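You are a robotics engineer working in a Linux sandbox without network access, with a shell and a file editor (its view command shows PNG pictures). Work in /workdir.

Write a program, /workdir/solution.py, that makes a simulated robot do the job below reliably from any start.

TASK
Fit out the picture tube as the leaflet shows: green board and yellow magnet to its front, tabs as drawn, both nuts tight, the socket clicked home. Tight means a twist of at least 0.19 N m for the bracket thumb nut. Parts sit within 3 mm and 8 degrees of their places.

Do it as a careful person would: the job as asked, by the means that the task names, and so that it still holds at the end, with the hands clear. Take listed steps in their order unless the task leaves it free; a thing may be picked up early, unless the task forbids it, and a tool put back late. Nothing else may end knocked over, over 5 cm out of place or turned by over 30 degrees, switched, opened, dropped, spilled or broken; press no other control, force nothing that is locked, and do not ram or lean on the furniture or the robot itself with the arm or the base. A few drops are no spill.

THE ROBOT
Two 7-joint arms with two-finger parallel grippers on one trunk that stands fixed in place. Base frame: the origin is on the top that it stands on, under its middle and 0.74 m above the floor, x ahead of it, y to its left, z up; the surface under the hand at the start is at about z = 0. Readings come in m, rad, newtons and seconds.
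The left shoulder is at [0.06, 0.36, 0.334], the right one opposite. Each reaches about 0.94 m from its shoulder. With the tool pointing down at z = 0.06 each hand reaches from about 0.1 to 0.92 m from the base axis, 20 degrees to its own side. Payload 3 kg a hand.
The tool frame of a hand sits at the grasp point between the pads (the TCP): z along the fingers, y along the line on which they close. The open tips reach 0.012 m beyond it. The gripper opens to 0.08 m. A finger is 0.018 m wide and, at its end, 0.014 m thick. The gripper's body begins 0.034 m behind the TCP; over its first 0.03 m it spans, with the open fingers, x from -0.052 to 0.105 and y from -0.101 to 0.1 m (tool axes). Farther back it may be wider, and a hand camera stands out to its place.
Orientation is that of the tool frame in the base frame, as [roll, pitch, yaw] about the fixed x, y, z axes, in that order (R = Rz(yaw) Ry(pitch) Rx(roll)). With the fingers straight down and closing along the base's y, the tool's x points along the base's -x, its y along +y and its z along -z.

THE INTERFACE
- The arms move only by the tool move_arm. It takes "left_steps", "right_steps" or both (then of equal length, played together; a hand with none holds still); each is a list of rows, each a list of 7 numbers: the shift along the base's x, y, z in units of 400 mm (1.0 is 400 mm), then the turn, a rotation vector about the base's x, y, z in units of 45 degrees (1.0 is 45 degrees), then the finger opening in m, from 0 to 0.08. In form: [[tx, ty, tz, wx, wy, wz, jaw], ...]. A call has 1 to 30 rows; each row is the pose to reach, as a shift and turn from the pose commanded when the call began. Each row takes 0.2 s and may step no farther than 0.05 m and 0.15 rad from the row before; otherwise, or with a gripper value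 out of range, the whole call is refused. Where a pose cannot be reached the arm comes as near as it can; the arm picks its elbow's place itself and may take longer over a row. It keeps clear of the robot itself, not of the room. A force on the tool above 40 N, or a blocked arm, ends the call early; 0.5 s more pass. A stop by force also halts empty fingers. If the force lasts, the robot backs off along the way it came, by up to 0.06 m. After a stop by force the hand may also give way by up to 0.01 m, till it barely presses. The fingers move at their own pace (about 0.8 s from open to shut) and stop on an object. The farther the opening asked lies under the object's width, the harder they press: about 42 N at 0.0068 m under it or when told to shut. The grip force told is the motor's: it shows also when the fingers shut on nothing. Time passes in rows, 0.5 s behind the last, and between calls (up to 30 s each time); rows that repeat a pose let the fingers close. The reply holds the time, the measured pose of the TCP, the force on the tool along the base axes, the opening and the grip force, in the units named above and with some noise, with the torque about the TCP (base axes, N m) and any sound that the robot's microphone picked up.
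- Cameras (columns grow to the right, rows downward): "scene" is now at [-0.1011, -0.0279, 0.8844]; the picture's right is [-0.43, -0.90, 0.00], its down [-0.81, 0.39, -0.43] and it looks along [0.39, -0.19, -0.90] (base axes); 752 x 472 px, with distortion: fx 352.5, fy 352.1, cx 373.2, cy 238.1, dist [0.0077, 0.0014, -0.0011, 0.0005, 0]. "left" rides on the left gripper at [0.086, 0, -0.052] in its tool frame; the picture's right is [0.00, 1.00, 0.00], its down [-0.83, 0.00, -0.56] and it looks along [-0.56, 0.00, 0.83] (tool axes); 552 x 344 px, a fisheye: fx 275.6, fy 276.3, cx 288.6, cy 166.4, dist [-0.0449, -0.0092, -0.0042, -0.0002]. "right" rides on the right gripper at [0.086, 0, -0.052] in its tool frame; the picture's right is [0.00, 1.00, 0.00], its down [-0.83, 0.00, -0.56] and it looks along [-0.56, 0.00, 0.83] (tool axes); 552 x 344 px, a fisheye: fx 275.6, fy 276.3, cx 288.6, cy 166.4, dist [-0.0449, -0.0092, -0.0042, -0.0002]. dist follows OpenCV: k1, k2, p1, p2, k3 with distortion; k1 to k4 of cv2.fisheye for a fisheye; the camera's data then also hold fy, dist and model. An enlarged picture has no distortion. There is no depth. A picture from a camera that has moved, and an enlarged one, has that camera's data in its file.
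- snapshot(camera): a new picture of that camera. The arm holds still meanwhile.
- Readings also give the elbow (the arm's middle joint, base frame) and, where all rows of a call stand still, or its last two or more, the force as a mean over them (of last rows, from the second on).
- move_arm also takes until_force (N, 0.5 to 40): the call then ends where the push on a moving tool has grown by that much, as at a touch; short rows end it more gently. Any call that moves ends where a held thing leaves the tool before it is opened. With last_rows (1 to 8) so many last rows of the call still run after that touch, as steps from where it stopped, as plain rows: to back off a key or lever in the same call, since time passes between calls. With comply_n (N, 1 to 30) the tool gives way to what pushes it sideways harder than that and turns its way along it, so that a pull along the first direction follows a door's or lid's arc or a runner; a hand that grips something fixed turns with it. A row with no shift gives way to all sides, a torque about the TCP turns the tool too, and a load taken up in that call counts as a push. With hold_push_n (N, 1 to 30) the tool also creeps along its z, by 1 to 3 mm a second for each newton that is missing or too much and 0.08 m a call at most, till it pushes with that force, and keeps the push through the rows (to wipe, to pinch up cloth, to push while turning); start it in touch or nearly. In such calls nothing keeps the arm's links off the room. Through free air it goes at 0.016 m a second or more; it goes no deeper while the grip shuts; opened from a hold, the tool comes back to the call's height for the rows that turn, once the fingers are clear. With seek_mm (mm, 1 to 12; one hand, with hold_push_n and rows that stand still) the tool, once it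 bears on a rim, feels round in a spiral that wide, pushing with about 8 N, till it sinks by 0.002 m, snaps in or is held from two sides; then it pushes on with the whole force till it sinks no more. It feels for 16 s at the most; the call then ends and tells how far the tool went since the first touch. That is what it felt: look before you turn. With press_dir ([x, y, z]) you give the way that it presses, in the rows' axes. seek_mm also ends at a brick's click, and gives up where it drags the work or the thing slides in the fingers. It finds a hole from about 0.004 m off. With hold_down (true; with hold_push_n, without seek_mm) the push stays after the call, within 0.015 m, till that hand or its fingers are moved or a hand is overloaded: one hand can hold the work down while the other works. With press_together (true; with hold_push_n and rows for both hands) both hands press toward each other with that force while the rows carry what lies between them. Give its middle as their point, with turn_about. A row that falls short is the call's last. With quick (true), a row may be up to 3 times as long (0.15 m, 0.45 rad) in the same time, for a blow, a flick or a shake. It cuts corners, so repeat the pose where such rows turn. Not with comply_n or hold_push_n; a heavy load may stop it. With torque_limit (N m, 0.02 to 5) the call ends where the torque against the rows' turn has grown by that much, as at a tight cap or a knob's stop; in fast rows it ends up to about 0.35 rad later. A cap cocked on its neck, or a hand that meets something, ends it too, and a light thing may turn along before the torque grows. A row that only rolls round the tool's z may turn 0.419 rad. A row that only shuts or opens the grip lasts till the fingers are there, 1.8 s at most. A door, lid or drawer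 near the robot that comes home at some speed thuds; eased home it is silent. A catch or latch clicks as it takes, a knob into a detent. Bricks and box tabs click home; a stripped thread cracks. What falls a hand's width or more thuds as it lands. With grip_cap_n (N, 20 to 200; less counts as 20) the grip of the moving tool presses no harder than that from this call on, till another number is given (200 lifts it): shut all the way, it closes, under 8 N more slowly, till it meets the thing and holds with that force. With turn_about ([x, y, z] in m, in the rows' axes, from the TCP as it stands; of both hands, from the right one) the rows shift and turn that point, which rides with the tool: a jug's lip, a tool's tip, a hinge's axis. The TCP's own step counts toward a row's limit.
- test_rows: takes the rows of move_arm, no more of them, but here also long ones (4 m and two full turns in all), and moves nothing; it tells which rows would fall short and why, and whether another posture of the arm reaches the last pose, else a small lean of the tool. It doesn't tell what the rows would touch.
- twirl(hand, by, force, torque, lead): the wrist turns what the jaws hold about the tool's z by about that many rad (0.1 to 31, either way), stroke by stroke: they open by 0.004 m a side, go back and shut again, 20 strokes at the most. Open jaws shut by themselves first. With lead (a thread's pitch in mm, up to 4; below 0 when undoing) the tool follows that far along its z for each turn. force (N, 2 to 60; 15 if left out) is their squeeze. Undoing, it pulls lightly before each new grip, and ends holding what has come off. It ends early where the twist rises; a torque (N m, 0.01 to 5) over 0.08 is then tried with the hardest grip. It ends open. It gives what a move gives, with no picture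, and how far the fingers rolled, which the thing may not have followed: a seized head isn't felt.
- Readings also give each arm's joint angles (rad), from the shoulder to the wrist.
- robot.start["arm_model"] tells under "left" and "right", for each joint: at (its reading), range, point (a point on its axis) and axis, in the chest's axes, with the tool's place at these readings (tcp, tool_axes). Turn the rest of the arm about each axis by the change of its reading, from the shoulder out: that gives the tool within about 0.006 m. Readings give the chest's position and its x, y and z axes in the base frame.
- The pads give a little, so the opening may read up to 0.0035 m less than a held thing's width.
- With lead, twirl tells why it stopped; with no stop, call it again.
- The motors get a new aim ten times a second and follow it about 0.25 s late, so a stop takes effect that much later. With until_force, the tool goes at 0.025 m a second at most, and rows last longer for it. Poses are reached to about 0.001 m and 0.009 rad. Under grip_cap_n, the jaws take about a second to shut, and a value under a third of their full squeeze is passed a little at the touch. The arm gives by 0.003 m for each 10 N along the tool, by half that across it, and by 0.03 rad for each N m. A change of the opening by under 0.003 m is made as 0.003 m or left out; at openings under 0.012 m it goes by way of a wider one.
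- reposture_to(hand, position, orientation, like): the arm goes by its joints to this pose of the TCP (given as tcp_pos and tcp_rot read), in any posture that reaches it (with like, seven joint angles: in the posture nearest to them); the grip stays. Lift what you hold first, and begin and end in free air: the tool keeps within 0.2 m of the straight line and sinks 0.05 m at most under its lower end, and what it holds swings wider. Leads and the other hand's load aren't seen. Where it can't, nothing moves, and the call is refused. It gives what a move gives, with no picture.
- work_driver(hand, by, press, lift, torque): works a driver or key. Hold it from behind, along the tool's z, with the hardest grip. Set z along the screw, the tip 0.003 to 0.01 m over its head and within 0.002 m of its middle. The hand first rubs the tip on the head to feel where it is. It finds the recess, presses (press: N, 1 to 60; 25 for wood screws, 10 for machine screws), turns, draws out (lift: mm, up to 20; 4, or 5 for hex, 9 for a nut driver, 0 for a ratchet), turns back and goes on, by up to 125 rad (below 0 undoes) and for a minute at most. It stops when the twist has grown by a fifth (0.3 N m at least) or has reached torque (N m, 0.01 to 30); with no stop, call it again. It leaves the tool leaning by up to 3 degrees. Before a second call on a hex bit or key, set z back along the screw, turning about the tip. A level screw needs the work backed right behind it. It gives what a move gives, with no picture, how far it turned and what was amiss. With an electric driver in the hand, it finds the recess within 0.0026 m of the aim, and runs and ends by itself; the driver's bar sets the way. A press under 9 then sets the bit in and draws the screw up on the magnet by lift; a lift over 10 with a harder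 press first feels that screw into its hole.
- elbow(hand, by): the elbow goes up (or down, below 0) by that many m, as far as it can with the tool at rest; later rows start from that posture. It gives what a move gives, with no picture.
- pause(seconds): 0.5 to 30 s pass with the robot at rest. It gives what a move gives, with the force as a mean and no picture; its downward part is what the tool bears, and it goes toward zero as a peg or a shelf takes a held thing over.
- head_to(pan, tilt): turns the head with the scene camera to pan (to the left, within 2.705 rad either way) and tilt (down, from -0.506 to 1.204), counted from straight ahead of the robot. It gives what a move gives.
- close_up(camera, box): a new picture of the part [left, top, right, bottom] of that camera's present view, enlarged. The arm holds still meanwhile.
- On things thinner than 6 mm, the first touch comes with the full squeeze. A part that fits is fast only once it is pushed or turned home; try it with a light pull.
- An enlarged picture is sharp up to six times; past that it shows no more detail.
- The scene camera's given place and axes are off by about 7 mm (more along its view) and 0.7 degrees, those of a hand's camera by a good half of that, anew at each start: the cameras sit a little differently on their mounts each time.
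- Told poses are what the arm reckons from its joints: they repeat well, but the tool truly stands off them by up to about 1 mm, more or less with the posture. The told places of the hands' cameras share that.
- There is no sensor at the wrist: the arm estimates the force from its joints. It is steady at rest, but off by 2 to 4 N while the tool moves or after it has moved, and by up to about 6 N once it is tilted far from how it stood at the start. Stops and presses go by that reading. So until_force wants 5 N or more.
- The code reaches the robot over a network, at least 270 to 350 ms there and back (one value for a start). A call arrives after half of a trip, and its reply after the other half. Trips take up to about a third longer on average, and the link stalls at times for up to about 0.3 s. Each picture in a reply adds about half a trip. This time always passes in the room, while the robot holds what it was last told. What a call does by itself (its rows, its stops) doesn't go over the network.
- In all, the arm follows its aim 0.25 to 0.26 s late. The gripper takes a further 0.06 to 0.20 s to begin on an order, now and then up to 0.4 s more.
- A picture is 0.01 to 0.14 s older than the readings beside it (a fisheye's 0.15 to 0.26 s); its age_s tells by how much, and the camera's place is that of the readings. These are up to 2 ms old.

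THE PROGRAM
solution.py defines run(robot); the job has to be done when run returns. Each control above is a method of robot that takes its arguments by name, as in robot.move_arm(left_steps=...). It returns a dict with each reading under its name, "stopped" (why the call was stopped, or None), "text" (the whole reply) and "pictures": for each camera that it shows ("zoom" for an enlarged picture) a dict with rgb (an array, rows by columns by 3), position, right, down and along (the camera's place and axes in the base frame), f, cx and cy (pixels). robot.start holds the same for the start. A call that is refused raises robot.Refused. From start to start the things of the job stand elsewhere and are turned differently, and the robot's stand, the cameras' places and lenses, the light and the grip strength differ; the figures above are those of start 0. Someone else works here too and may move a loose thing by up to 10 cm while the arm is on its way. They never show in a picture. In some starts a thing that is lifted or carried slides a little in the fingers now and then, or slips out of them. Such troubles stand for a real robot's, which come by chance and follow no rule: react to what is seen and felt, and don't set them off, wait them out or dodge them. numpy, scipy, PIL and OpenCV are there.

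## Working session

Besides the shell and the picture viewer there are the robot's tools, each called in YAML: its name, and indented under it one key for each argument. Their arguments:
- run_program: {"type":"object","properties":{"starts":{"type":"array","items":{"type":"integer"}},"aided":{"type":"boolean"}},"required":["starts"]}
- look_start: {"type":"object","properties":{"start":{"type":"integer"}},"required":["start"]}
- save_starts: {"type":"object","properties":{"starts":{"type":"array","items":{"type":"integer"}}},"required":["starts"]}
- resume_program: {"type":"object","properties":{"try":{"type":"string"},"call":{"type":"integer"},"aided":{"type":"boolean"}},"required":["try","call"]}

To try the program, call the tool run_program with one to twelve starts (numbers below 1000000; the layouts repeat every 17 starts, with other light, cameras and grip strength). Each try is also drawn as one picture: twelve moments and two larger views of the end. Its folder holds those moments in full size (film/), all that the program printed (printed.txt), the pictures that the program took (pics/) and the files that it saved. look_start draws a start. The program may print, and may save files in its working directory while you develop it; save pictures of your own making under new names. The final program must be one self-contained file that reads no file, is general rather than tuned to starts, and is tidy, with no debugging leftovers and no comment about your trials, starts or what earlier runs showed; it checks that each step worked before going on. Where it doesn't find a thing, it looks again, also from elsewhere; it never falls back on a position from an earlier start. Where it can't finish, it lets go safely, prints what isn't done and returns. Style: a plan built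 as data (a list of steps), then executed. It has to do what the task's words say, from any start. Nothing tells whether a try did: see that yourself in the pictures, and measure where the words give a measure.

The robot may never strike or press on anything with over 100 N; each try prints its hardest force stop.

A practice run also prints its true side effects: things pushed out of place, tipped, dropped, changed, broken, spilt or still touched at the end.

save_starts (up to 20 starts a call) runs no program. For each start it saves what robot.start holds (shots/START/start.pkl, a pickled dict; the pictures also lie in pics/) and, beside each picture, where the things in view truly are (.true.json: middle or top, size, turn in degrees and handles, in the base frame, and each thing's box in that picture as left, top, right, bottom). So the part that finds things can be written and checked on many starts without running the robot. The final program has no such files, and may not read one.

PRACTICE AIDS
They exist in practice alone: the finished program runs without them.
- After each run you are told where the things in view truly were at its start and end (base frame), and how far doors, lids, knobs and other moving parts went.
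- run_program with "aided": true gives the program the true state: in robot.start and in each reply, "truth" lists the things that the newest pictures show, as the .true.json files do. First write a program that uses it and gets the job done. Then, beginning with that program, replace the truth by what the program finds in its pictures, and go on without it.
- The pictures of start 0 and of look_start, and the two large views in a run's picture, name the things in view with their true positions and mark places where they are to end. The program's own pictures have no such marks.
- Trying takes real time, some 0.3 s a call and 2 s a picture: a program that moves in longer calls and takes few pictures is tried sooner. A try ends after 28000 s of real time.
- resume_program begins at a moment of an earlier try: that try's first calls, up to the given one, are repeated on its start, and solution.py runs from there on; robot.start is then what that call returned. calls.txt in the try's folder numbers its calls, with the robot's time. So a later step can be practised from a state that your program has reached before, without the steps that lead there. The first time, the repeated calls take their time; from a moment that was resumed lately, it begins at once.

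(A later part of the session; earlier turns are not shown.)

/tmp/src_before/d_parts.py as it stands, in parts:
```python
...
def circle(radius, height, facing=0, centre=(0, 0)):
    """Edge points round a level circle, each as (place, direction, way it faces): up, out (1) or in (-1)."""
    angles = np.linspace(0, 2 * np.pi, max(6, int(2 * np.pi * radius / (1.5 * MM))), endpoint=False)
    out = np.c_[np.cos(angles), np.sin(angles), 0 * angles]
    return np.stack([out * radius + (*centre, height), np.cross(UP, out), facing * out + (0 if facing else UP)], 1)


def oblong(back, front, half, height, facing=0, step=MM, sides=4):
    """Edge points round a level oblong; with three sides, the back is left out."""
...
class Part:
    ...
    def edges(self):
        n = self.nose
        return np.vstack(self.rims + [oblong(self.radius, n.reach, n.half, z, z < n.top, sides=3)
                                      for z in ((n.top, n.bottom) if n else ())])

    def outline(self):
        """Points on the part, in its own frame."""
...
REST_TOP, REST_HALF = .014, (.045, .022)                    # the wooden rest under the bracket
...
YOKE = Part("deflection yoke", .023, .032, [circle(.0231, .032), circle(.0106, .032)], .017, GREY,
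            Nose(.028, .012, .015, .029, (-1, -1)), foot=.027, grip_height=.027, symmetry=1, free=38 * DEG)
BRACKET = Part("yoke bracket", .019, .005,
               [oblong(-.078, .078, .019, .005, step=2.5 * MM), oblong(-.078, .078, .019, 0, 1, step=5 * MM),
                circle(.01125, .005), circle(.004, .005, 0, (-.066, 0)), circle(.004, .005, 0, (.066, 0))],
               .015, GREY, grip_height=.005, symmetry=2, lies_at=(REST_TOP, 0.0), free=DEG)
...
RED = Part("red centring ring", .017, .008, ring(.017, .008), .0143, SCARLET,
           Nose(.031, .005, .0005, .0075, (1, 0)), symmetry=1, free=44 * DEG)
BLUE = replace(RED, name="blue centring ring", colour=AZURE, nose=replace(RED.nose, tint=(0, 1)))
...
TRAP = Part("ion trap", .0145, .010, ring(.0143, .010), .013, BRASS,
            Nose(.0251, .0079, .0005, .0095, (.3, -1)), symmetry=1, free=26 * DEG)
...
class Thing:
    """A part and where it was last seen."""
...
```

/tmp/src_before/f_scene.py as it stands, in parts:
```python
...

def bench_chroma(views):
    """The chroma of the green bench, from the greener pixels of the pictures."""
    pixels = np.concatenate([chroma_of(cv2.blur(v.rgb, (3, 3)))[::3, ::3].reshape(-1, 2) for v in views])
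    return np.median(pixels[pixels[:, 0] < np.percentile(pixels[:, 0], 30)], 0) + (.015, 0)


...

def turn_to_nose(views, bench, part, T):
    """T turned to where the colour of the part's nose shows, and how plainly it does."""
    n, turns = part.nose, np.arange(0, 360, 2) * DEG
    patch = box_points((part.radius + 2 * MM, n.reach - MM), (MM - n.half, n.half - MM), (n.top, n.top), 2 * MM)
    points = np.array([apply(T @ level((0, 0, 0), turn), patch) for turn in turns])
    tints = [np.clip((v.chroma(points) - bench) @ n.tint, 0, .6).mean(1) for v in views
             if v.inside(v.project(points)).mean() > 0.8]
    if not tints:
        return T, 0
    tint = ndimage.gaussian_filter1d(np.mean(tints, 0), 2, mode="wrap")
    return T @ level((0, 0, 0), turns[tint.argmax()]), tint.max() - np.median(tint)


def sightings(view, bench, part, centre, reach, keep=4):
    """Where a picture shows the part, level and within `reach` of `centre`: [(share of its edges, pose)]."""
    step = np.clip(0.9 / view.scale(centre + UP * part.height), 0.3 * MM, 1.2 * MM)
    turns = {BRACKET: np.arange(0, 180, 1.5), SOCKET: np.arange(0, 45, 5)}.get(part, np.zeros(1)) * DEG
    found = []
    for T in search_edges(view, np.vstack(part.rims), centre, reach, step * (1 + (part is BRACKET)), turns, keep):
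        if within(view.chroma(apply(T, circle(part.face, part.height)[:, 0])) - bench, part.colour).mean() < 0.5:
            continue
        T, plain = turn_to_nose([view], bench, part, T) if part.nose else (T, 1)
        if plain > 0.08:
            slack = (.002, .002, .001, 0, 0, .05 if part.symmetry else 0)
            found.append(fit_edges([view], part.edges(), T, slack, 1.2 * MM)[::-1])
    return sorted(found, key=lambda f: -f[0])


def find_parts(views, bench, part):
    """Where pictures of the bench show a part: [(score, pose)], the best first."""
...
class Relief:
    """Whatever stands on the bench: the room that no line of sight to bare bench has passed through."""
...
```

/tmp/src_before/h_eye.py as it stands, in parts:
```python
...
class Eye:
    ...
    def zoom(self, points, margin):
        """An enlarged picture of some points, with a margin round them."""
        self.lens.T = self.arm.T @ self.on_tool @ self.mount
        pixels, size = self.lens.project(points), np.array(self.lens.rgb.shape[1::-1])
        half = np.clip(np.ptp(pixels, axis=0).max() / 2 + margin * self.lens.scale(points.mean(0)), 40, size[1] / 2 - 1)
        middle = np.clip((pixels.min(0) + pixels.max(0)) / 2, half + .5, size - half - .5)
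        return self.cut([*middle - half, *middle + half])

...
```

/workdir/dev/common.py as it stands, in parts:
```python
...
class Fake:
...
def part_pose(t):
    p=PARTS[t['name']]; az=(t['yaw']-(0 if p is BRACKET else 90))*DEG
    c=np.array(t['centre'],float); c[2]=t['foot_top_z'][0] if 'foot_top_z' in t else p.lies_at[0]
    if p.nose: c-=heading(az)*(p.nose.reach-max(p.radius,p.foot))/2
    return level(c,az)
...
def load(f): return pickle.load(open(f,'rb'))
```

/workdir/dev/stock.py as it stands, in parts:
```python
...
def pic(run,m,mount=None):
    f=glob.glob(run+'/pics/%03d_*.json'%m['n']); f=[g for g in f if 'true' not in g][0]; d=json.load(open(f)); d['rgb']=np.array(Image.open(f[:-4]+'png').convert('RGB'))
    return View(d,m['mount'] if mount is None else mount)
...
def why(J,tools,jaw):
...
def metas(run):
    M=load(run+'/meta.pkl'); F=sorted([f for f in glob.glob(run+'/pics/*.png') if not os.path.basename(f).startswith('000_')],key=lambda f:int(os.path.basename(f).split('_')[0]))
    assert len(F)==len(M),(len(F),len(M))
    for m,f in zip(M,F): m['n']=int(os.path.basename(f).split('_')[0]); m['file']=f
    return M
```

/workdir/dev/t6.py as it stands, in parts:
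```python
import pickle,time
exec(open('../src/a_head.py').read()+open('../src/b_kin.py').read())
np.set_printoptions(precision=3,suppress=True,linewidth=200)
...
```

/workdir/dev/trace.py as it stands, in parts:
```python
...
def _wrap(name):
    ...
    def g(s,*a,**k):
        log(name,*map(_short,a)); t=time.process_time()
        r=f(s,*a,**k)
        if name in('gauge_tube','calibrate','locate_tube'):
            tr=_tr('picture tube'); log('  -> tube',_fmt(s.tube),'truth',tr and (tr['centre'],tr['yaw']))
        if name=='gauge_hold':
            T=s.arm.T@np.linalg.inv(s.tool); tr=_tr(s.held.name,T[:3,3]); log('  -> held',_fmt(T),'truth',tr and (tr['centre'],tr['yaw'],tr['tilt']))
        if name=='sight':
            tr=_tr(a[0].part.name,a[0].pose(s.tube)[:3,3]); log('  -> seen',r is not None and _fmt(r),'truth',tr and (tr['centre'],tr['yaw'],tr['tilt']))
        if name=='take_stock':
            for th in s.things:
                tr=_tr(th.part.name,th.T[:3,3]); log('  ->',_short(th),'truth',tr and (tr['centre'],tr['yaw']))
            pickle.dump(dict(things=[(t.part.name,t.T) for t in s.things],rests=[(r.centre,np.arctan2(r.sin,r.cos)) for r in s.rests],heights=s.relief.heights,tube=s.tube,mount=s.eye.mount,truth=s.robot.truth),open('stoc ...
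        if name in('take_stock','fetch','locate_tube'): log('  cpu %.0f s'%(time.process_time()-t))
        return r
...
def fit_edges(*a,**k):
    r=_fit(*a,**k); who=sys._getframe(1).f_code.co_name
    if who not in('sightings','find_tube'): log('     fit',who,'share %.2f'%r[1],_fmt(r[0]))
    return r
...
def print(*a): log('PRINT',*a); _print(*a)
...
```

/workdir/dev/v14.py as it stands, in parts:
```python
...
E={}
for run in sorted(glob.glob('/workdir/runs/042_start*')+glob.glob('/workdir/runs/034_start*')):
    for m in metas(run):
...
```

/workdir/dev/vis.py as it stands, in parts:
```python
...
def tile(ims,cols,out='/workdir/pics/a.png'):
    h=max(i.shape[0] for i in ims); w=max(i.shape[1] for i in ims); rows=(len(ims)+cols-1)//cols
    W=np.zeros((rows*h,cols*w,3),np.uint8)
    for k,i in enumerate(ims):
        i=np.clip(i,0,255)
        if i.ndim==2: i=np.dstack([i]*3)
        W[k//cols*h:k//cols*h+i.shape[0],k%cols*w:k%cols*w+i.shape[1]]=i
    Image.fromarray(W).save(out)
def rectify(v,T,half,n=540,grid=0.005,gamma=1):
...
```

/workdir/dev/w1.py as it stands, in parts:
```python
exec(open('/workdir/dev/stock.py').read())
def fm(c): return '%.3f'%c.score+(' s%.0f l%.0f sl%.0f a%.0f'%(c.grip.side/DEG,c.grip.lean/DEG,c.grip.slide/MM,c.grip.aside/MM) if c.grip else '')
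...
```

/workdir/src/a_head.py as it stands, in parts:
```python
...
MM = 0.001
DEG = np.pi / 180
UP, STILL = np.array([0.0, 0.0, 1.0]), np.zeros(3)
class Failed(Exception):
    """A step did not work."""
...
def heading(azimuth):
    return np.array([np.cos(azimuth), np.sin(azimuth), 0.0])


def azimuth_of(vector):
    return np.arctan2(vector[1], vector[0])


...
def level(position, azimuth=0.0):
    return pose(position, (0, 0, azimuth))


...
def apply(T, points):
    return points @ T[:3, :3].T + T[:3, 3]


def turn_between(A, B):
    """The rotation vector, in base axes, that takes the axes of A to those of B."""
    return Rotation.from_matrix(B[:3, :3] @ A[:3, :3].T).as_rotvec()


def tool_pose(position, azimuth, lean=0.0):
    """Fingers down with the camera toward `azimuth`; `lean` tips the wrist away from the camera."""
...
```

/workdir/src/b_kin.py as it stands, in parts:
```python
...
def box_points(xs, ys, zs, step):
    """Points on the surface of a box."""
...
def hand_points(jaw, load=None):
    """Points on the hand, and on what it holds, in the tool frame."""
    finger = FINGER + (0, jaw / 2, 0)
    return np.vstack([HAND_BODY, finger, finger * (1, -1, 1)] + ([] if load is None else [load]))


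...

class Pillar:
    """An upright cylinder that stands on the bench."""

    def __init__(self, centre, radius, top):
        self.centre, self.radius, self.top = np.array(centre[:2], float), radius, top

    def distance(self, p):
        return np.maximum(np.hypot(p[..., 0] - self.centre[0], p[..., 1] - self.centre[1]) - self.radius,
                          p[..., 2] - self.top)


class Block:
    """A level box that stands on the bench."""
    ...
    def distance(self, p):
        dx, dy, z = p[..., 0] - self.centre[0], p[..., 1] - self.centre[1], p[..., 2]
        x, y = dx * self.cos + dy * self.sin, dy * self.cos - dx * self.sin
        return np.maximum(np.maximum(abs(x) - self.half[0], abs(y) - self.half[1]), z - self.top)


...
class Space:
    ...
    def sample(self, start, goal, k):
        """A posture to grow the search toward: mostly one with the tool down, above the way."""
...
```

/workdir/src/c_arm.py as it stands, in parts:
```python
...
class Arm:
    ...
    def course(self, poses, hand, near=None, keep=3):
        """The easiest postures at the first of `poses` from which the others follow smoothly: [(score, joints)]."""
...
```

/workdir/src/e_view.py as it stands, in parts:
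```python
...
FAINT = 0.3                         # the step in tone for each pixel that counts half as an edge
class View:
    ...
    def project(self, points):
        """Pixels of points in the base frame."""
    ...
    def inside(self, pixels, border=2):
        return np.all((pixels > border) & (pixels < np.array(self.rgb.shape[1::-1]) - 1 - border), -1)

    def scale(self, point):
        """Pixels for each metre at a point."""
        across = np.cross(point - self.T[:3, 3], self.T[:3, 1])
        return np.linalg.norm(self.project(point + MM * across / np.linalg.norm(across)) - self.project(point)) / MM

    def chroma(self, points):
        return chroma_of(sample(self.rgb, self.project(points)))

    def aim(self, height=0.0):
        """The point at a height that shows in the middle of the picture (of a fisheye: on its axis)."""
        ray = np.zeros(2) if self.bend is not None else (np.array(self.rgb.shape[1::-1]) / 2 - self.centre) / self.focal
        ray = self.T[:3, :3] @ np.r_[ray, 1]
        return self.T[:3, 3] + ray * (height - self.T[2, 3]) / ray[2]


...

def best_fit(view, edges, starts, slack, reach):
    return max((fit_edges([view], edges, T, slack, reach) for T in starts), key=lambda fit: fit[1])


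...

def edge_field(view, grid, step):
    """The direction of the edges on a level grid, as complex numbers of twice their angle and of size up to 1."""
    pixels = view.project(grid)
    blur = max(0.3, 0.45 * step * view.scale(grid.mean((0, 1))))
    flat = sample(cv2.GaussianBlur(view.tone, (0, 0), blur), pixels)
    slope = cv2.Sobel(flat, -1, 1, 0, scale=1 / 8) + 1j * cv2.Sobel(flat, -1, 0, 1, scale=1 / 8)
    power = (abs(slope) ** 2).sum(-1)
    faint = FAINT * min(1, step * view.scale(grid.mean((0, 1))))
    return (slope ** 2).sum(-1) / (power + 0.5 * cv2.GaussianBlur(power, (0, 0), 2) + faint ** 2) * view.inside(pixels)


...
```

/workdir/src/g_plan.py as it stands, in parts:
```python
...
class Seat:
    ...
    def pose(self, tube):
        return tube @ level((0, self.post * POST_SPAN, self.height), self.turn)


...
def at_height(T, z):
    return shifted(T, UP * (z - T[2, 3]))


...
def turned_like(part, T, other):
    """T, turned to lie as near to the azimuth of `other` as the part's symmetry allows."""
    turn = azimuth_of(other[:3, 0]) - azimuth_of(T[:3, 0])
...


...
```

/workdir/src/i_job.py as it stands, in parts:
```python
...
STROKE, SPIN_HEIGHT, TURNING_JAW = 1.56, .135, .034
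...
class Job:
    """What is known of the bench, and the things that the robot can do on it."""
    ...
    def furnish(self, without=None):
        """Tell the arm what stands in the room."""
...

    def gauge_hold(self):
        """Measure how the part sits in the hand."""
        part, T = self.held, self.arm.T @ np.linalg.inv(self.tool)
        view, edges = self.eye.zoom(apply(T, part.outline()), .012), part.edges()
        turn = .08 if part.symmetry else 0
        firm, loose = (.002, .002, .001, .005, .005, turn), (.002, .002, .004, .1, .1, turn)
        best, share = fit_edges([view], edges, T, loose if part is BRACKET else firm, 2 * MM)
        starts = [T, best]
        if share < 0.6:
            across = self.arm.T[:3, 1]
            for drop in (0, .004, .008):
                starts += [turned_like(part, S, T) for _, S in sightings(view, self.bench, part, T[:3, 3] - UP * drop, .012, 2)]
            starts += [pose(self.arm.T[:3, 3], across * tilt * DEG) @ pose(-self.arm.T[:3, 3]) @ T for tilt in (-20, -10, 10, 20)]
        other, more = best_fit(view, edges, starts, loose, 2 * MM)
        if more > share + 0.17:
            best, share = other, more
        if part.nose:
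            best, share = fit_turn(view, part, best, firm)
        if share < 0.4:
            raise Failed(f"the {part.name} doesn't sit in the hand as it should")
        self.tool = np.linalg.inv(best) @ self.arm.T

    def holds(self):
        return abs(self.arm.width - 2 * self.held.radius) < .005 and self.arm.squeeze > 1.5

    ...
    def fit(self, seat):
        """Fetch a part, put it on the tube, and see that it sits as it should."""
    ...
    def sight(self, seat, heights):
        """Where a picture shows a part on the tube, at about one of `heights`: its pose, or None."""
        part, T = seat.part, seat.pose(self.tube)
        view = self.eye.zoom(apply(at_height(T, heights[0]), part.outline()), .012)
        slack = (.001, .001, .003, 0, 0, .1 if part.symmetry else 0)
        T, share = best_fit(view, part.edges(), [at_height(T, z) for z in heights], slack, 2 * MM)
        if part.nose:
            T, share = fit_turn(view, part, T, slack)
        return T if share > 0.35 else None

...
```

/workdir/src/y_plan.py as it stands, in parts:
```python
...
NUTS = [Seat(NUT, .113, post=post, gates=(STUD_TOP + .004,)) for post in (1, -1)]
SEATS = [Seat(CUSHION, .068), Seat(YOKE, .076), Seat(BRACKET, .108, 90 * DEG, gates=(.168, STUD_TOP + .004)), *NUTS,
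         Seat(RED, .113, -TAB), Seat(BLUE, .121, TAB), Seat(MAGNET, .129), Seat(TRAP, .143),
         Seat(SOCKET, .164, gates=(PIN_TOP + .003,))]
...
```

View /workdir/pics/a.png

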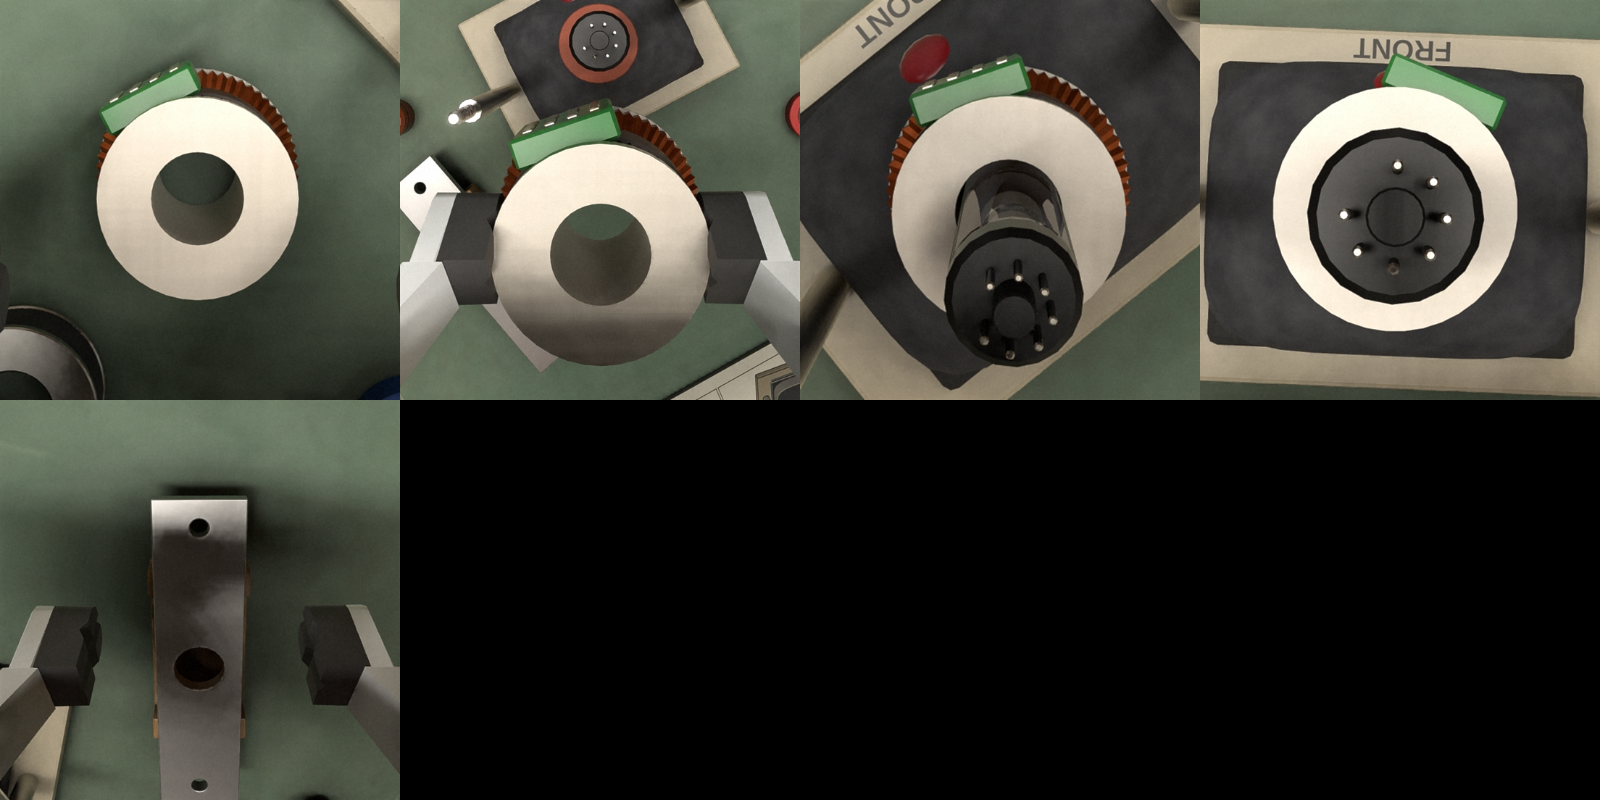

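```bash
cd /workdir; cat > dev/v15.py <<'EOF'
exec(open('/workdir/dev/stock.py').read())
D=[]
for run in sorted(glob.glob('/workdir/runs/048_start*')+glob.glob('/workdir/runs/042_start*')+glob.glob('/workdir/runs/034_start*')):
    M=metas(run)
    for m in M:
        if m['who']=='gauge_hold': parts=[PARTS[m['held']]]
        elif m['who']=='sight': parts=[SEATS[m['fitted']-1].part]
        elif m['who']=='look_at': parts=[YOKE,RED,BLUE,TRAP]
        else: continue
        for part in parts:
            if not part.nose or part.name not in m['truth']: continue
            t=m['truth'][part.name]; T=part_pose(t); T[2,3]=t['centre'][2]-part.height/2; v=pic(run,m); ed=part.edges()
            if m['who']=='look_at' and np.linalg.norm(v.aim(part.height)[:2]-T[:2,3])>.012: continue
            if t['tilt']>3: continue
            T2,sh=fit_edges([v],np.vstack(part.rims),T,(.002,.002,.002,0,0,0),.002)
            if sh<.35: continue
            D.append(dict(part=part.name,who=m['who'],run=run,m={k:m[k] for k in('n','mount','bench')},T=T2))
pickle.dump(D,open('/workdir/dev/noses.pkl','wb'))
import collections; print(collections.Counter((d['part'],d['who']) for d in D))
ims=[]
for part in (YOKE,RED,BLUE,TRAP):
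    for who in ('look_at','gauge_hold','sight'):
        ds=[d for d in D if d['part']==part.name and d['who']==who]
        for d in (ds[2],ds[-3]):
            v=pic(d['run'],d['m']); n=part.nose; T=d['T']@pose((n.reach-.008,0,n.top)); im=np.ascontiguousarray(rectify(v,T,.016,260,0,.7))
            for x,y,_ in oblong(part.radius,n.reach,n.half,0,sides=3)[:,0]: cv2.circle(im,(int(round(130+(x-n.reach+.008)/.016*130)),int(round(129-y/.016*130))),1,(0,255,255),-1)
            ims.append(im)
tile(ims,6)
EOF
OMP_NUM_THREADS=1 python3 dev/v15.py
```

```text
Counter({('deflection yoke', 'look_at'): 33, ('deflection yoke', 'sight'): 30, ('deflection yoke', 'gauge_hold'): 29, ('red centring ring', 'gauge_hold'): 20, ('red centring ring', 'look_at'): 20, ('red centring ring', 'sight'): 18, ('blue centring ring', 'gauge_hold'): 18, ('blue centring ring', 'sight'): 18, ('ion trap', 'gauge_hold'): 18, ('ion trap', 'sight'): 18, ('blue centring ring', 'look_at'): 17, ('ion trap', 'look_at'): 17})
```

View /workdir/pics/a.png

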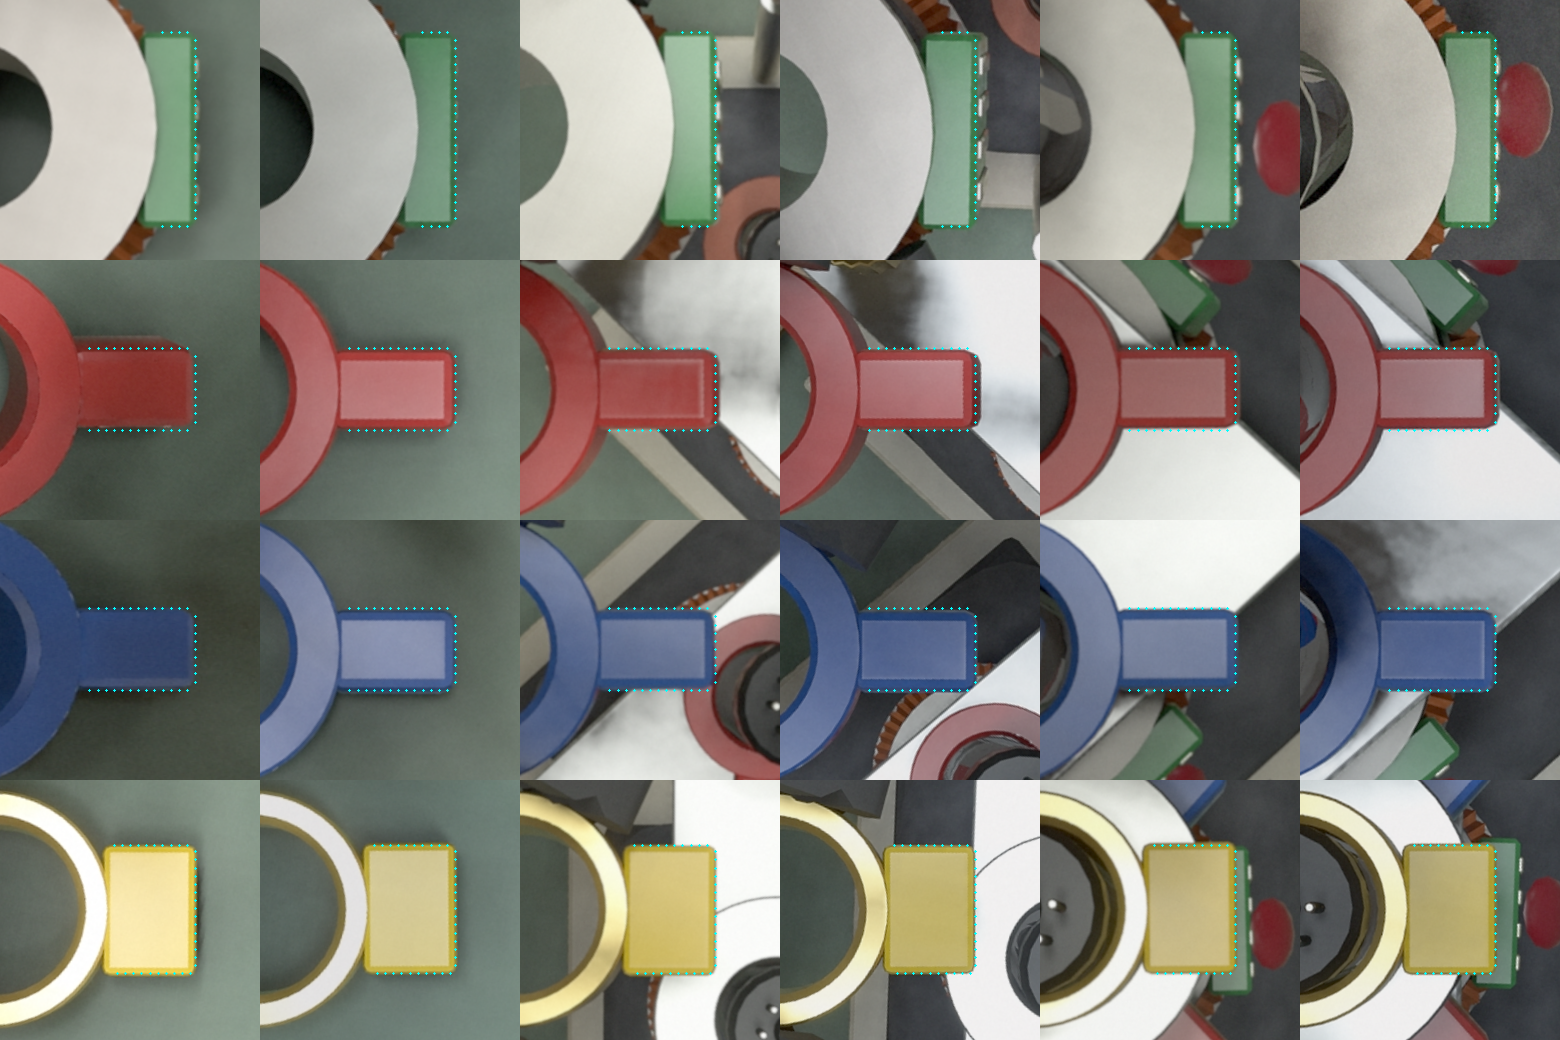

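```bash
cd /workdir; cat > dev/v16.py <<'EOF'
exec(open('/workdir/dev/stock.py').read())
D=load('/workdir/dev/noses.pkl')
turns=np.arange(-180,180,.5)*DEG
def scan(v,bench,part,T,soft,bev):
    n=part.nose; R=T[:3,:3]@Rotation.from_rotvec(turns[:,None]*UP).as_matrix()
    at=lambda p:p@R.transpose(0,2,1)+T[:3,3]
    patch=box_points((part.radius+MM,n.reach-.5*MM),(.5*MM-n.half,n.half-.5*MM),(n.top,n.top),MM)
    tint=np.tanh(np.maximum((v.chroma(at(patch))-bench)@n.tint,0)/soft).mean(1)
    e=np.vstack([oblong(part.radius,n.reach-b,n.half-b,n.top,step=.5*MM,sides=3) for b in bev])
    out=np.cross(e[:,1],UP); d=max(.25*MM,.8/v.scale(T[:3,3]))
    diff=lambda w:np.linalg.norm(sample(v.tone,v.project(at(e[:,0]+w*d)))-sample(v.tone,v.project(at(e[:,0]-w*d))),axis=-1)**2
    a,b=diff(out),diff(e[:,1]); edge=((a-b)/(a+b+(2*FAINT)**2)).mean(1)
    return tint,edge
E={}
for d in D:
    part=PARTS[d['part']]; v=pic(d['run'],d['m'])
    for soft in (.08,.2):
        for bev in ((0,),(0,.8*MM)):
            t,e=scan(v,d['m']['bench'],part,d['T'],soft,bev)
            for w in (0,.3,1):
                if w==0 and len(bev)>1: continue
                s=ndimage.gaussian_filter1d(t+w*e,2,mode='wrap'); E.setdefault((soft,len(bev),w),{}).setdefault(part.name[:4],[]).append(turns[s.argmax()]/DEG)
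for k,r in E.items(): print(k,' | '.join('%s rms %.1f max %.1f'%(p,np.sqrt(np.mean(np.square(e))),np.abs(e).max()) for p,e in r.items()))
EOF
OMP_NUM_THREADS=1 python3 dev/v16.py
```

```text
(0.08, 1, 0) defl rms 16.3 max 156.5 | red  rms 1.1 max 3.5 | blue rms 0.7 max 2.5 | ion  rms 0.7 max 3.0
(0.08, 1, 0.3) defl rms 0.5 max 2.0 | red  rms 0.9 max 3.5 | blue rms 0.5 max 1.0 | ion  rms 0.5 max 2.5
(0.08, 1, 1) defl rms 0.6 max 2.5 | red  rms 0.9 max 3.5 | blue rms 0.5 max 1.0 | ion  rms 0.5 max 2.5
(0.08, 2, 0.3) defl rms 0.5 max 1.5 | red  rms 0.8 max 1.5 | blue rms 0.6 max 1.0 | ion  rms 0.5 max 2.5
(0.08, 2, 1) defl rms 0.5 max 1.5 | red  rms 0.8 max 1.5 | blue rms 0.5 max 1.0 | ion  rms 0.5 max 2.5
(0.2, 1, 0) defl rms 16.2 max 155.5 | red  rms 0.9 max 2.0 | blue rms 0.7 max 3.0 | ion  rms 0.7 max 3.0
(0.2, 1, 0.3) defl rms 0.5 max 2.0 | red  rms 0.8 max 1.5 | blue rms 0.5 max 1.0 | ion  rms 0.5 max 2.5
(0.2, 1, 1) defl rms 0.5 max 2.0 | red  rms 19.8 max 151.0 | blue rms 0.5 max 1.0 | ion  rms 0.5 max 2.5
(0.2, 2, 0.3) defl rms 0.5 max 1.5 | red  rms 0.8 max 1.5 | blue rms 0.5 max 1.0 | ion  rms 0.5 max 2.5
(0.2, 2, 1) defl rms 0.5 max 1.5 | red  rms 0.8 max 1.5 | blue rms 0.5 max 1.0 | ion  rms 0.5 max 2.5
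```

```bash
cd /workdir; python3 - <<'EOF'
p='src/f_scene.py'; s=open(p).read()
a=s.index('def turn_to_nose'); b=s.index('def sightings')
s=s[:a]+'''def turn_to_nose(views, bench, part, T):
    """T turned to where the colour and the edges of the part's nose show, and how plainly its colour does."""
    n, turns = part.nose, np.arange(720) * 0.5 * DEG
    spin = (T[:3, :3] @ Rotation.from_rotvec(turns[:, None] * UP).as_matrix()).transpose(0, 2, 1)
    patch = box_points((part.radius + MM, n.reach - MM / 2), (MM / 2 - n.half, n.half - MM / 2), (n.top, n.top), 1.5 * MM)
    rim = np.vstack([oblong(part.radius, n.reach - bevel, n.half - bevel, n.top, sides=3) for bevel in (0, .8 * MM)])
    patch, places, along = patch @ spin + T[:3, 3], rim[:, 0] @ spin + T[:3, 3], rim[:, 1] @ spin
    tints, edges = [], []
    for view in [view for view in views if view.inside(view.project(patch)).mean() > 0.8]:
        step = max(0.25 * MM, 0.8 / view.scale(T[:3, 3]))
        steep, flat = (((sample(view.tone, view.project(places + way * step))
                         - sample(view.tone, view.project(places - way * step))) ** 2).sum(-1)
                       for way in (np.cross(along, T[:3, 2]), along))
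        edges.append(((steep - flat) / (steep + flat + 4 * FAINT ** 2)).mean(1))
        tints.append(np.tanh(np.maximum((view.chroma(patch) - bench) @ n.tint, 0) / 0.2).mean(1))
    if not tints:
        return T, 0
    tint = np.mean(tints, 0)
    best = ndimage.gaussian_filter1d(tint + 0.5 * np.mean(edges, 0), 2, mode="wrap").argmax()
    return T @ level((0, 0, 0), turns[best]), tint[best] - np.median(tint)


'''+s[b:]
s=s.replace('''        if plain > 0.08:
            slack = (.002, .002, .001, 0, 0, .05 if part.symmetry else 0)
            found.append(fit_edges([view], part.edges(), T, slack, 1.2 * MM)[::-1])
''','''        if plain > PLAIN:
            found.append(fit_part(view, bench, part, [T], (.002, .002, .001, 0, 0), 1.2 * MM)[::-1])
''')
s=s.replace('''def sightings(''','''def fit_part(view, bench, part, starts, slack, reach):
    """The best fit of a part's edges from some poses; `slack` leaves out the turn about its own axis."""
    slack = (*slack, .08 if part.symmetry > 1 else 0)
    T, share = max((fit_edges([view], part.edges(), T, slack, reach) for T in starts), key=lambda fit: fit[1])
    if part.nose:
        T, plain = turn_to_nose([view], bench, part, T)
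        share *= plain > PLAIN
    return T, share


def sightings(''',1)
s=s.replace('''def bench_chroma(''','''PLAIN = 0.2                         # how plainly the colour of a nose has to show


def bench_chroma(''',1)
open(p,'w').write(s)
p='src/e_view.py'; s=open(p).read()
a=s.index('def best_fit'); b=s.index('def edge_field'); s=s[:a]+s[b:]
open(p,'w').write(s)
p='src/i_job.py'; s=open(p).read()
a=s.index('    def gauge_hold'); b=s.index('    def holds')
s=s[:a]+'''    def gauge_hold(self):
        """Measure how the part sits in the hand."""
        part, T = self.held, self.arm.T @ np.linalg.inv(self.tool)
        view = self.eye.zoom(apply(T, part.outline()), .012)
        firm, loose = (.002, .002, .001, .005, .005), (.002, .002, .004, .1, .1)
        best, share = fit_part(view, self.bench, part, [T], loose if part is BRACKET else firm, 2 * MM)
        starts = [T, best]
        if share < 0.6:
            across = self.arm.T[:3, 1]
            for drop in (0, .004, .008):
                starts += [turned_like(part, S, T) for _, S in sightings(view, self.bench, part, T[:3, 3] - UP * drop, .012, 2)]
            starts += [pose(self.arm.T[:3, 3], across * tilt * DEG) @ pose(-self.arm.T[:3, 3]) @ T for tilt in (-20, -10, 10, 20)]
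        other, more = fit_part(view, self.bench, part, starts, loose, 2 * MM)
        if more > share + 0.17:
            best, share = other, more
        if share < 0.4:
            raise Failed(f"the {part.name} doesn't sit in the hand as it should")
        self.tool = np.linalg.inv(best) @ self.arm.T

'''+s[b:]
a=s.index('        slack = (.001, .001, .003, 0, 0, .1'); b=s.index('        return T if share > 0.35')
s=s[:a]+'''        T, share = fit_part(view, self.bench, part, [at_height(T, z) for z in heights], (.001, .001, .003, 0, 0), 2 * MM)
'''+s[b:]
open(p,'w').write(s)
EOF
cat > dev/v17.py <<'EOF'
# survey check on traced runs
exec(open('/workdir/dev/stock.py').read())
runs=sorted(glob.glob('/workdir/runs/048_start*')+glob.glob('/workdir/runs/042_start*'))[int(sys.argv[1])::2]
for run in runs:
    M=metas(run); ms=[m for m in M if m['who']=='look_round'][:18]; mount=[m for m in M if m['who']=='look_at'][0]['mount']; bench=M[-1]['bench']
    vs=[pic(run,m,mount) for m in ms]; vs=[v for v in vs if v.bend is None][:7]; tr=ms[-1]['truth']; out=[]; t0=time.time()
    for part in (YOKE,RED,BLUE,TRAP):
        T0=part_pose(tr[part.name]); f=find_parts(vs,bench,part); d=[np.linalg.norm(T[:2,3]-T0[:2,3]) for _,T in f]
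        good=[(s,T) for (s,T),e in zip(f,d) if e<.008]; bad=[s for (s,T),e in zip(f,d) if e>=.008]
        out.append('%s %s bad %.2f'%(part.name[:4],'%.2f %4.1f° p%.2f'%(good[0][0],turn_between(T0,good[0][1])[2]/DEG,turn_to_nose(vs,bench,part,good[0][1])[1]) if good else 'MISS',max(bad,default=0)))
    print(run[-11:],' | '.join(out),'%.0fs'%(time.time()-t0),flush=True)
EOF
export OMP_NUM_THREADS=1; (python3 dev/v17.py 0 > /tmp/a.txt 2>&1 &  python3 dev/v17.py 1 > /tmp/b.txt 2>&1; wait); cat /tmp/a.txt /tmp/b.txt
```

```text
/042_start0 defl 0.84  0.0° p0.86 bad 0.38 | red  0.96 -0.0° p0.82 bad 0.40 | blue 0.90  1.0° p0.77 bad 0.00 | ion  0.84  2.5° p0.85 bad 0.45 13s
042_start11 defl 0.99 -0.0° p0.90 bad 0.40 | red  0.99  0.5° p0.86 bad 0.00 | blue 0.96 -0.5° p0.86 bad 0.00 | ion  1.01  2.0° p0.88 bad 0.59 12s
042_start14 defl 1.09 -0.0° p0.84 bad 0.55 | red  1.01  1.0° p0.88 bad 0.40 | blue 0.94 -1.0° p0.85 bad 0.00 | ion  1.01  0.5° p0.87 bad 0.66 14s
/042_start2 defl 1.09 -2.0° p0.73 bad 0.61 | red  0.97 -3.0° p0.87 bad 0.33 | blue 0.94 -3.0° p0.83 bad 0.00 | ion  0.99  1.5° p0.63 bad 0.62 14s
/042_start5 defl 1.08 -0.5° p0.95 bad 0.48 | red  0.92 -2.0° p0.82 bad 0.35 | blue 0.95  0.5° p0.73 bad 0.00 | ion  1.03  0.5° p0.75 bad 0.68 13s
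/042_start7 defl 0.78  0.0° p0.73 bad 0.00 | red  0.87 -0.5° p0.84 bad 0.37 | blue 0.92 -0.5° p0.81 bad 0.00 | ion  0.98 -0.5° p0.88 bad 0.54 13s
/048_start0 defl 0.84  0.5° p0.87 bad 0.37 | red  0.94  0.5° p0.82 bad 0.40 | blue 0.88  1.0° p0.78 bad 0.00 | ion  0.84 -0.5° p0.86 bad 0.46 12s
048_start10 defl 0.92 -0.0° p0.64 bad 0.51 | red  0.70  1.0° p0.80 bad 0.29 | blue 0.92  1.0° p0.80 bad 0.00 | ion  0.89  0.0° p0.56 bad 0.43 12s
048_start12 defl 1.05  0.0° p0.91 bad 0.41 | red  1.00  0.0° p0.80 bad 0.00 | blue 0.99 -1.0° p0.80 bad 0.00 | ion  1.01  0.5° p0.86 bad 0.66 12s
048_start15 defl 1.02 -0.5° p0.79 bad 0.50 | red  0.92 -0.5° p0.86 bad 0.00 | blue 0.95  0.0° p0.71 bad 0.00 | ion  1.02  0.0° p0.86 bad 0.50 12s
/048_start4 defl 1.05 -0.5° p0.79 bad 0.43 | red  0.85 -0.5° p0.84 bad 0.38 | blue 0.98  2.0° p0.85 bad 0.00 | ion  0.98  1.5° p0.84 bad 0.45 11s
/048_start8 defl 1.09  0.5° p0.89 bad 0.41 | red  1.01  1.0° p0.87 bad 0.49 | blue 0.97  1.0° p0.86 bad 0.00 | ion  1.03  1.0° p0.86 bad 0.68 12s
/042_start1 defl 0.90 -0.5° p0.60 bad 0.00 | red  0.91  1.0° p0.83 bad 0.00 | blue 0.95  0.5° p0.81 bad 0.00 | ion  0.99  1.0° p0.88 bad 0.38 13s
042_start12 defl 1.04  0.0° p0.89 bad 0.39 | red  1.01  0.0° p0.80 bad 0.00 | blue 0.99 -1.0° p0.80 bad 0.00 | ion  1.01  0.5° p0.85 bad 0.65 11s
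042_start16 defl 1.05  0.5° p0.72 bad 0.00 | red  1.00  0.0° p0.85 bad 0.39 | blue 0.98 -1.0° p0.82 bad 0.00 | ion  1.01 -2.0° p0.88 bad 0.61 13s
/042_start3 defl 0.81 -0.0° p0.85 bad 0.46 | red  0.93  0.5° p0.80 bad 0.29 | blue 0.88  0.5° p0.84 bad 0.00 | ion  0.87  0.0° p0.87 bad 0.48 14s
/042_start6 defl 1.05  2.0° p0.93 bad 0.60 | red  0.97  0.5° p0.84 bad 0.32 | blue 0.94  1.5° p0.85 bad 0.00 | ion  0.98 -1.0° p0.83 bad 0.61 12s
/042_start9 defl 1.07  0.0° p0.66 bad 0.40 | red  0.98  0.0° p0.68 bad 0.00 | blue 0.97 -3.5° p0.83 bad 0.00 | ion  1.01 -1.5° p0.79 bad 0.58 12s
/048_start1 defl 0.89 -0.5° p0.75 bad 0.00 | red  0.91 -1.0° p0.85 bad 0.31 | blue 0.93 -1.5° p0.81 bad 0.00 | ion  1.00 -1.0° p0.90 bad 0.45 11s
048_start11 defl 0.97  0.0° p0.90 bad 0.39 | red  1.01 -0.0° p0.84 bad 0.33 | blue 0.95 -1.0° p0.85 bad 0.00 | ion  1.00  0.5° p0.89 bad 0.63 11s
048_start13 defl 0.90  1.0° p0.81 bad 0.38 | red  0.96 -1.0° p0.84 bad 0.36 | blue 0.87 -2.5° p0.79 bad 0.00 | ion  0.94  1.0° p0.82 bad 0.49 12s
048_start25 defl 0.81  0.0° p0.85 bad 0.44 | red  0.95  2.0° p0.83 bad 0.36 | blue 0.91  2.0° p0.85 bad 0.00 | ion  0.91 -0.5° p0.87 bad 0.46 12s
/048_start6 defl 1.05  1.0° p0.95 bad 0.56 | red  0.97 -1.0° p0.80 bad 0.30 | blue 0.93 -3.0° p0.82 bad 0.00 | ion  0.96  0.5° p0.82 bad 0.62 13s
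/048_start9 defl 1.08  0.0° p0.71 bad 0.33 | red  0.99 -0.5° p0.72 bad 0.00 | blue 0.98 -0.5° p0.82 bad 0.00 | ion  1.01 -0.5° p0.86 bad 0.62 11s
```

```bash
cd /workdir; sed -i 's/^PLAIN = 0.2 /PLAIN = 0.3 /' src/f_scene.py; cat >> dev/stock.py <<'EOF'
def staged(run,k):
    """the job as it stood at step k of a traced run"""
    run='/workdir/runs/'+run; J=Job(Fake(int(run.split('start')[1])%17)); S=load(run+'/state_%d.pkl'%k); J.tube=S['tube']; J.eye.mount=S['mount']; J.bench=S['bench']; J.fitted=SEATS[:S['fitted']]
    J.things=[Thing(PARTS[k],T) for k,T in S['things']]; J.rests=[Block(c,a,REST_HALF,REST_TOP) for c,a in S['rests']]
    R=J.relief=Relief.__new__(Relief); R.heights=S['heights'].astype(float); R.field=None
    xs,ys,R.zs=(np.arange(a,b,R.STEP) for a,b in zip(R.LOW,R.HIGH)); R.floor=np.stack(np.meshgrid(xs,ys,[0],indexing='ij'),-1)[:,:,0]
    R.centre,R.radius,R.top=(R.LOW+R.HIGH)[:2]/2,1,R.CEILING+.02; J.truth=S['truth']; J.run=run; J.furnish()
    return J
EOF
grep -A14 -m1 "STEP 9" runs/048_start1/log.txt | cut -c1-200; grep -A22 -m1 "STEP 10" runs/048_start13/log.txt | cut -c1-200; OMP_NUM_THREADS=1 python3 - <<'EOF'
exec(open('/workdir/dev/stock.py').read())
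for run,k in (('048_start1',9),('048_start13',10),('048_start15',10),('048_start11',9)):
    J=staged(run,k); seat=NUTS[k-9]; J.furnish(without=seat)
    centre=at_height(seat.pose(J.tube),SPIN_HEIGHT)[:3,3]; outward=azimuth_of(centre-J.tube[:3,3])
    way=[tool_pose(centre+heading(outward)*d,outward) for d in (.05,.025,0)]+[tool_pose(centre,outward+t*STROKE) for t in (.25,.5,.25,0,-.25,-.5)]
    print(run,centre,J.arm.course(way,hand_points(.042))); print('  ',why(J,way,.042))
EOF
```

```text
STEP 9 tighten the left bracket thumb nut call 301
tighten bracket thumb nut1
visit_tube
   #302 repost t=607 (1.3) p=[0.2948, -0.2286, 0.2217] w=0.0420 g=0 F=[-1.0, 0.0, 0.6] Tz=-0.16 q=[-1.27, 1.13, 1.82, 2.59, -0.69, 1.75, 0.79] 
gauge_tube
   #303 close_up 
     fit gauge_tube share 0.75 (256.9 -250.0 0.0) az -179.8 tilt 0.0
   #304 close_up 
  -> tube (256.8 -249.9 0.0) az -179.8 tilt 0.0 truth ([0.257, -0.25, 0.086], -90.0)
   #305 move_a t=609 (0.9) p=[0.2951, -0.2288, 0.2218] w=0.0420 g=0 F=[-0.8, 0.0, 0.7] Tz=-0.19 
PRINT tighten the left bracket thumb nut: the arm can't get there
back_off
tighten bracket thumb nut1
visit_tube
   #306 repost t=610 (0.8) p=[0.2951, -0.2288, 0.2217] w=0.0420 g=0 F=[-0.5, -1.0, 0.3] Tz=-0.22 q=[-1.25, 1.18, 1.81, 2.58, -0.72, 1.78, 0.82] 
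STEP 10 tighten the right bracket thumb nut call 310
tighten bracket thumb nut-1
visit_tube
   #311 repost t=682 (1.8) p=[0.4158, -0.6433, 0.2202] w=0.0418 g=0 F=[0.5, 1.0, 0.0] Tz=-0.28 q=[0.22, -0.28, -1.04, 2.66, -1.82, 0.26, -0.38] 
   #312 repost t=684 (1.6) p=[0.3966, -0.6326, 0.2394] w=0.0418 g=0 F=[0.5, 0.0, 0.0] Tz=0.0 q=[0.6, -0.79, -1.2, 2.63, -1.28, 1.05, 0.26] 
   #313 repost t=686 (1.4) p=[0.2954, -0.4678, 0.2214] w=0.0418 g=0 F=[-1.7, 0.3, 0.1] Tz=0.03 q=[0.92, -1.2, -1.31, 2.62, -0.72, 1.79, 0.84] 
gauge_tube
   #314 close_up 
     fit gauge_tube share 0.74 (255.3 -450.7 -0.7) az 179.9 tilt 0.0
   #315 close_up 
  -> tube (256.3 -450.8 0.0) az 179.9 tilt 0.0 truth ([0.257, -0.451, 0.086], -91.0)
   #316 move_a t=688 (1.1) p=[0.2954, -0.4681, 0.2211] w=0.0418 g=0 F=[-0.9, 0.1, -0.5] Tz=0.01 
PRINT tighten the right bracket thumb nut: the arm can't get there
back_off
tighten bracket thumb nut-1
visit_tube
   #317 repost t=690 (1.4) p=[0.2962, -0.469, 0.2212] w=0.0418 g=0 F=[-1.6, 0.1, 1.4] Tz=0.02 q=[0.92, -1.21, -1.32, 2.61, -0.72, 1.8, 0.84] 
gauge_tube
   #318 close_up 
     fit gauge_tube share 0.75 (256.2 -450.9 -0.2) az 179.9 tilt 0.0
   #319 close_up 
  -> tube (256.4 -450.8 0.0) az 179.9 tilt 0.0 truth ([0.257, -0.451, 0.086], -91.0)
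   #320 move_a t=692 (1.0) p=[0.2962, -0.4689, 0.2211] w=0.0418 g=0 F=[-1.6, 0.1, 1.4] Tz=0.03 
048_start1 [ 0.257 -0.315  0.135] []
   own 17 | Pillar@[ 0.26 -0.25] 5.6; Pillar@[ 0.26 -0.25] 7.0 | r60 o33 m0.10; r49 o34 m0.09; r49 o34 m0.11; r49 o34 m0.11; r49 o34 m0.12; r49 o34 m0.11; r49 o34 m0.11; r49 o31 m0.11; r49 o32 m0.11
048_start13 [ 0.255 -0.384  0.135] []
   own 17 | Pillar@[ 0.26 -0.45] 5.6; Pillar@[ 0.26 -0.45] 7.0 | r60 o32 m0.10; r49 o31 m0.11; r49 o32 m0.10; r49 o32 m0.11; r49 o31 m0.12; r49 o32 m0.11; r49 o32 m0.10; r49 o32 m0.11; r49 o32 m0.10
048_start15 [ 0.257 -0.385  0.135] []
   own 17 | Pillar@[ 0.26 -0.45] 5.6; Pillar@[ 0.26 -0.45] 7.0 | r60 o32 m0.12; r49 o30 m0.12; r49 o31 m0.12; r49 o31 m0.12; r49 o32 m0.12; r49 o31 m0.12; r49 o31 m0.12; r49 o31 m0.12; r49 o32 m0.12
048_start11 [ 0.257 -0.416  0.135] [(np.float64(0.05512756802544744), array([-1.92 , -0.2  ,  1.279,  2.759, -2.715, -0.478,  0.536]))]
   own 26 | Pillar@[ 0.26 -0.35] 5.6; Pillar@[ 0.26 -0.35] 7.0 | r60 o39 m0.10; r49 o35 m0.11; r49 o35 m0.12; r49 o34 m0.11; r49 o34 m0.11; r49 o34 m0.11; r49 o35 m0.12; r49 o34 m0.11; r49 o34 m0.11
```

```bash
cd /workdir; python3 - <<'EOF'
p='src/b_kin.py'; s=open(p).read()
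s=s.replace('''        return np.maximum(np.hypot(p[..., 0] - self.centre[0], p[..., 1] - self.centre[1]) - self.radius,
                          p[..., 2] - self.top)
''','''        aside = np.hypot(p[..., 0] - self.centre[0], p[..., 1] - self.centre[1]) - self.radius
        return past_corner(aside, p[..., 2] - self.top)
''')
s=s.replace('''        return np.maximum(np.maximum(abs(x) - self.half[0], abs(y) - self.half[1]), z - self.top)
''','''        return past_corner(past_corner(abs(x) - self.half[0], abs(y) - self.half[1]), z - self.top)
''')
s=s.replace('''class Pillar:''','''def past_corner(a, b):
    """The distance from a corner's solid, given those from its two faces; below 0 inside."""
    return np.where((a > 0) & (b > 0), np.hypot(a, b), np.maximum(a, b))


class Pillar:''',1)
open(p,'w').write(s)
EOF
OMP_NUM_THREADS=1 python3 dev/p5.py | head -8; OMP_NUM_THREADS=1 python3 - <<'EOF'
exec(open('/workdir/dev/stock.py').read())
for run,k in (('048_start1',9),('048_start13',10),('048_start11',9)):
    J=staged(run,k); seat=NUTS[k-9]; J.furnish(without=seat)
    centre=at_height(seat.pose(J.tube),SPIN_HEIGHT)[:3,3]; outward=azimuth_of(centre-J.tube[:3,3])
    way=[tool_pose(centre+heading(outward)*d,outward) for d in (.05,.025,0)]+[tool_pose(centre,outward+t*STROKE) for t in (.25,.5,.25,0,-.25,-.5)]
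    print(run,centre,J.arm.course(way,hand_points(.042))); print('  ',why(J,way,.042)[:80])
EOF
```

```text
181.96866653701628 [-4.6 -2.3 -0.9  0.   0.9  3.6  4.4]
[[ -15.   10.  -45.   47.]
 [   2.   78.  -49.   39.]
 [   0.   78. -101.   40.]
 [  94.   10.  -58.   23.]] [  5.   5.  58. -64.   6.  62. -62.   4.  45.  66.  -1.]
8 0 0 az -30 z 127 [  32 -102  -34] side 126 lean 43 sc 0.08
-6 0 0 az 42 z 63 [  11 -102  -46] side 90 lean 13 sc 0.24
-5 0 2 az -136 z 119 [-32 102 -34] side -28 lean -10 sc 0.12
048_start1 [ 0.257 -0.315  0.135] [(np.float64(0.0957878079204955), array([-1.11 , -0.203,  0.936,  2.836, -2.764, -0.455,  1.04 ]))]
   own 35 | Pillar@[ 0.26 -0.25] 7.5 | r60 o33 m0.10; r60 o34 m0.09; r60 o34 m0.11;
048_start13 [ 0.255 -0.384  0.135] [(np.float64(0.09138558799039895), array([-0.933, -0.199,  0.922,  2.837, -2.773, -0.452, -1.936])), (np.float64(0.09027244544103871), array([-1.934,  0.201,  2.213,  2.838,  2.767, -0.453, -0.952]))]
   own 34 | Pillar@[ 0.26 -0.45] 7.5 | r60 o32 m0.10; r60 o31 m0.11; r60 o32 m0.10;
048_start11 [ 0.257 -0.416  0.135] [(np.float64(0.10770516885019472), array([-1.92 , -0.2  ,  1.279,  2.759, -2.715, -0.478,  0.536]))]
   own 42 | Pillar@[ 0.26 -0.35] 7.5 | r60 o39 m0.10; r60 o35 m0.11; r60 o35 m0.12;
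```

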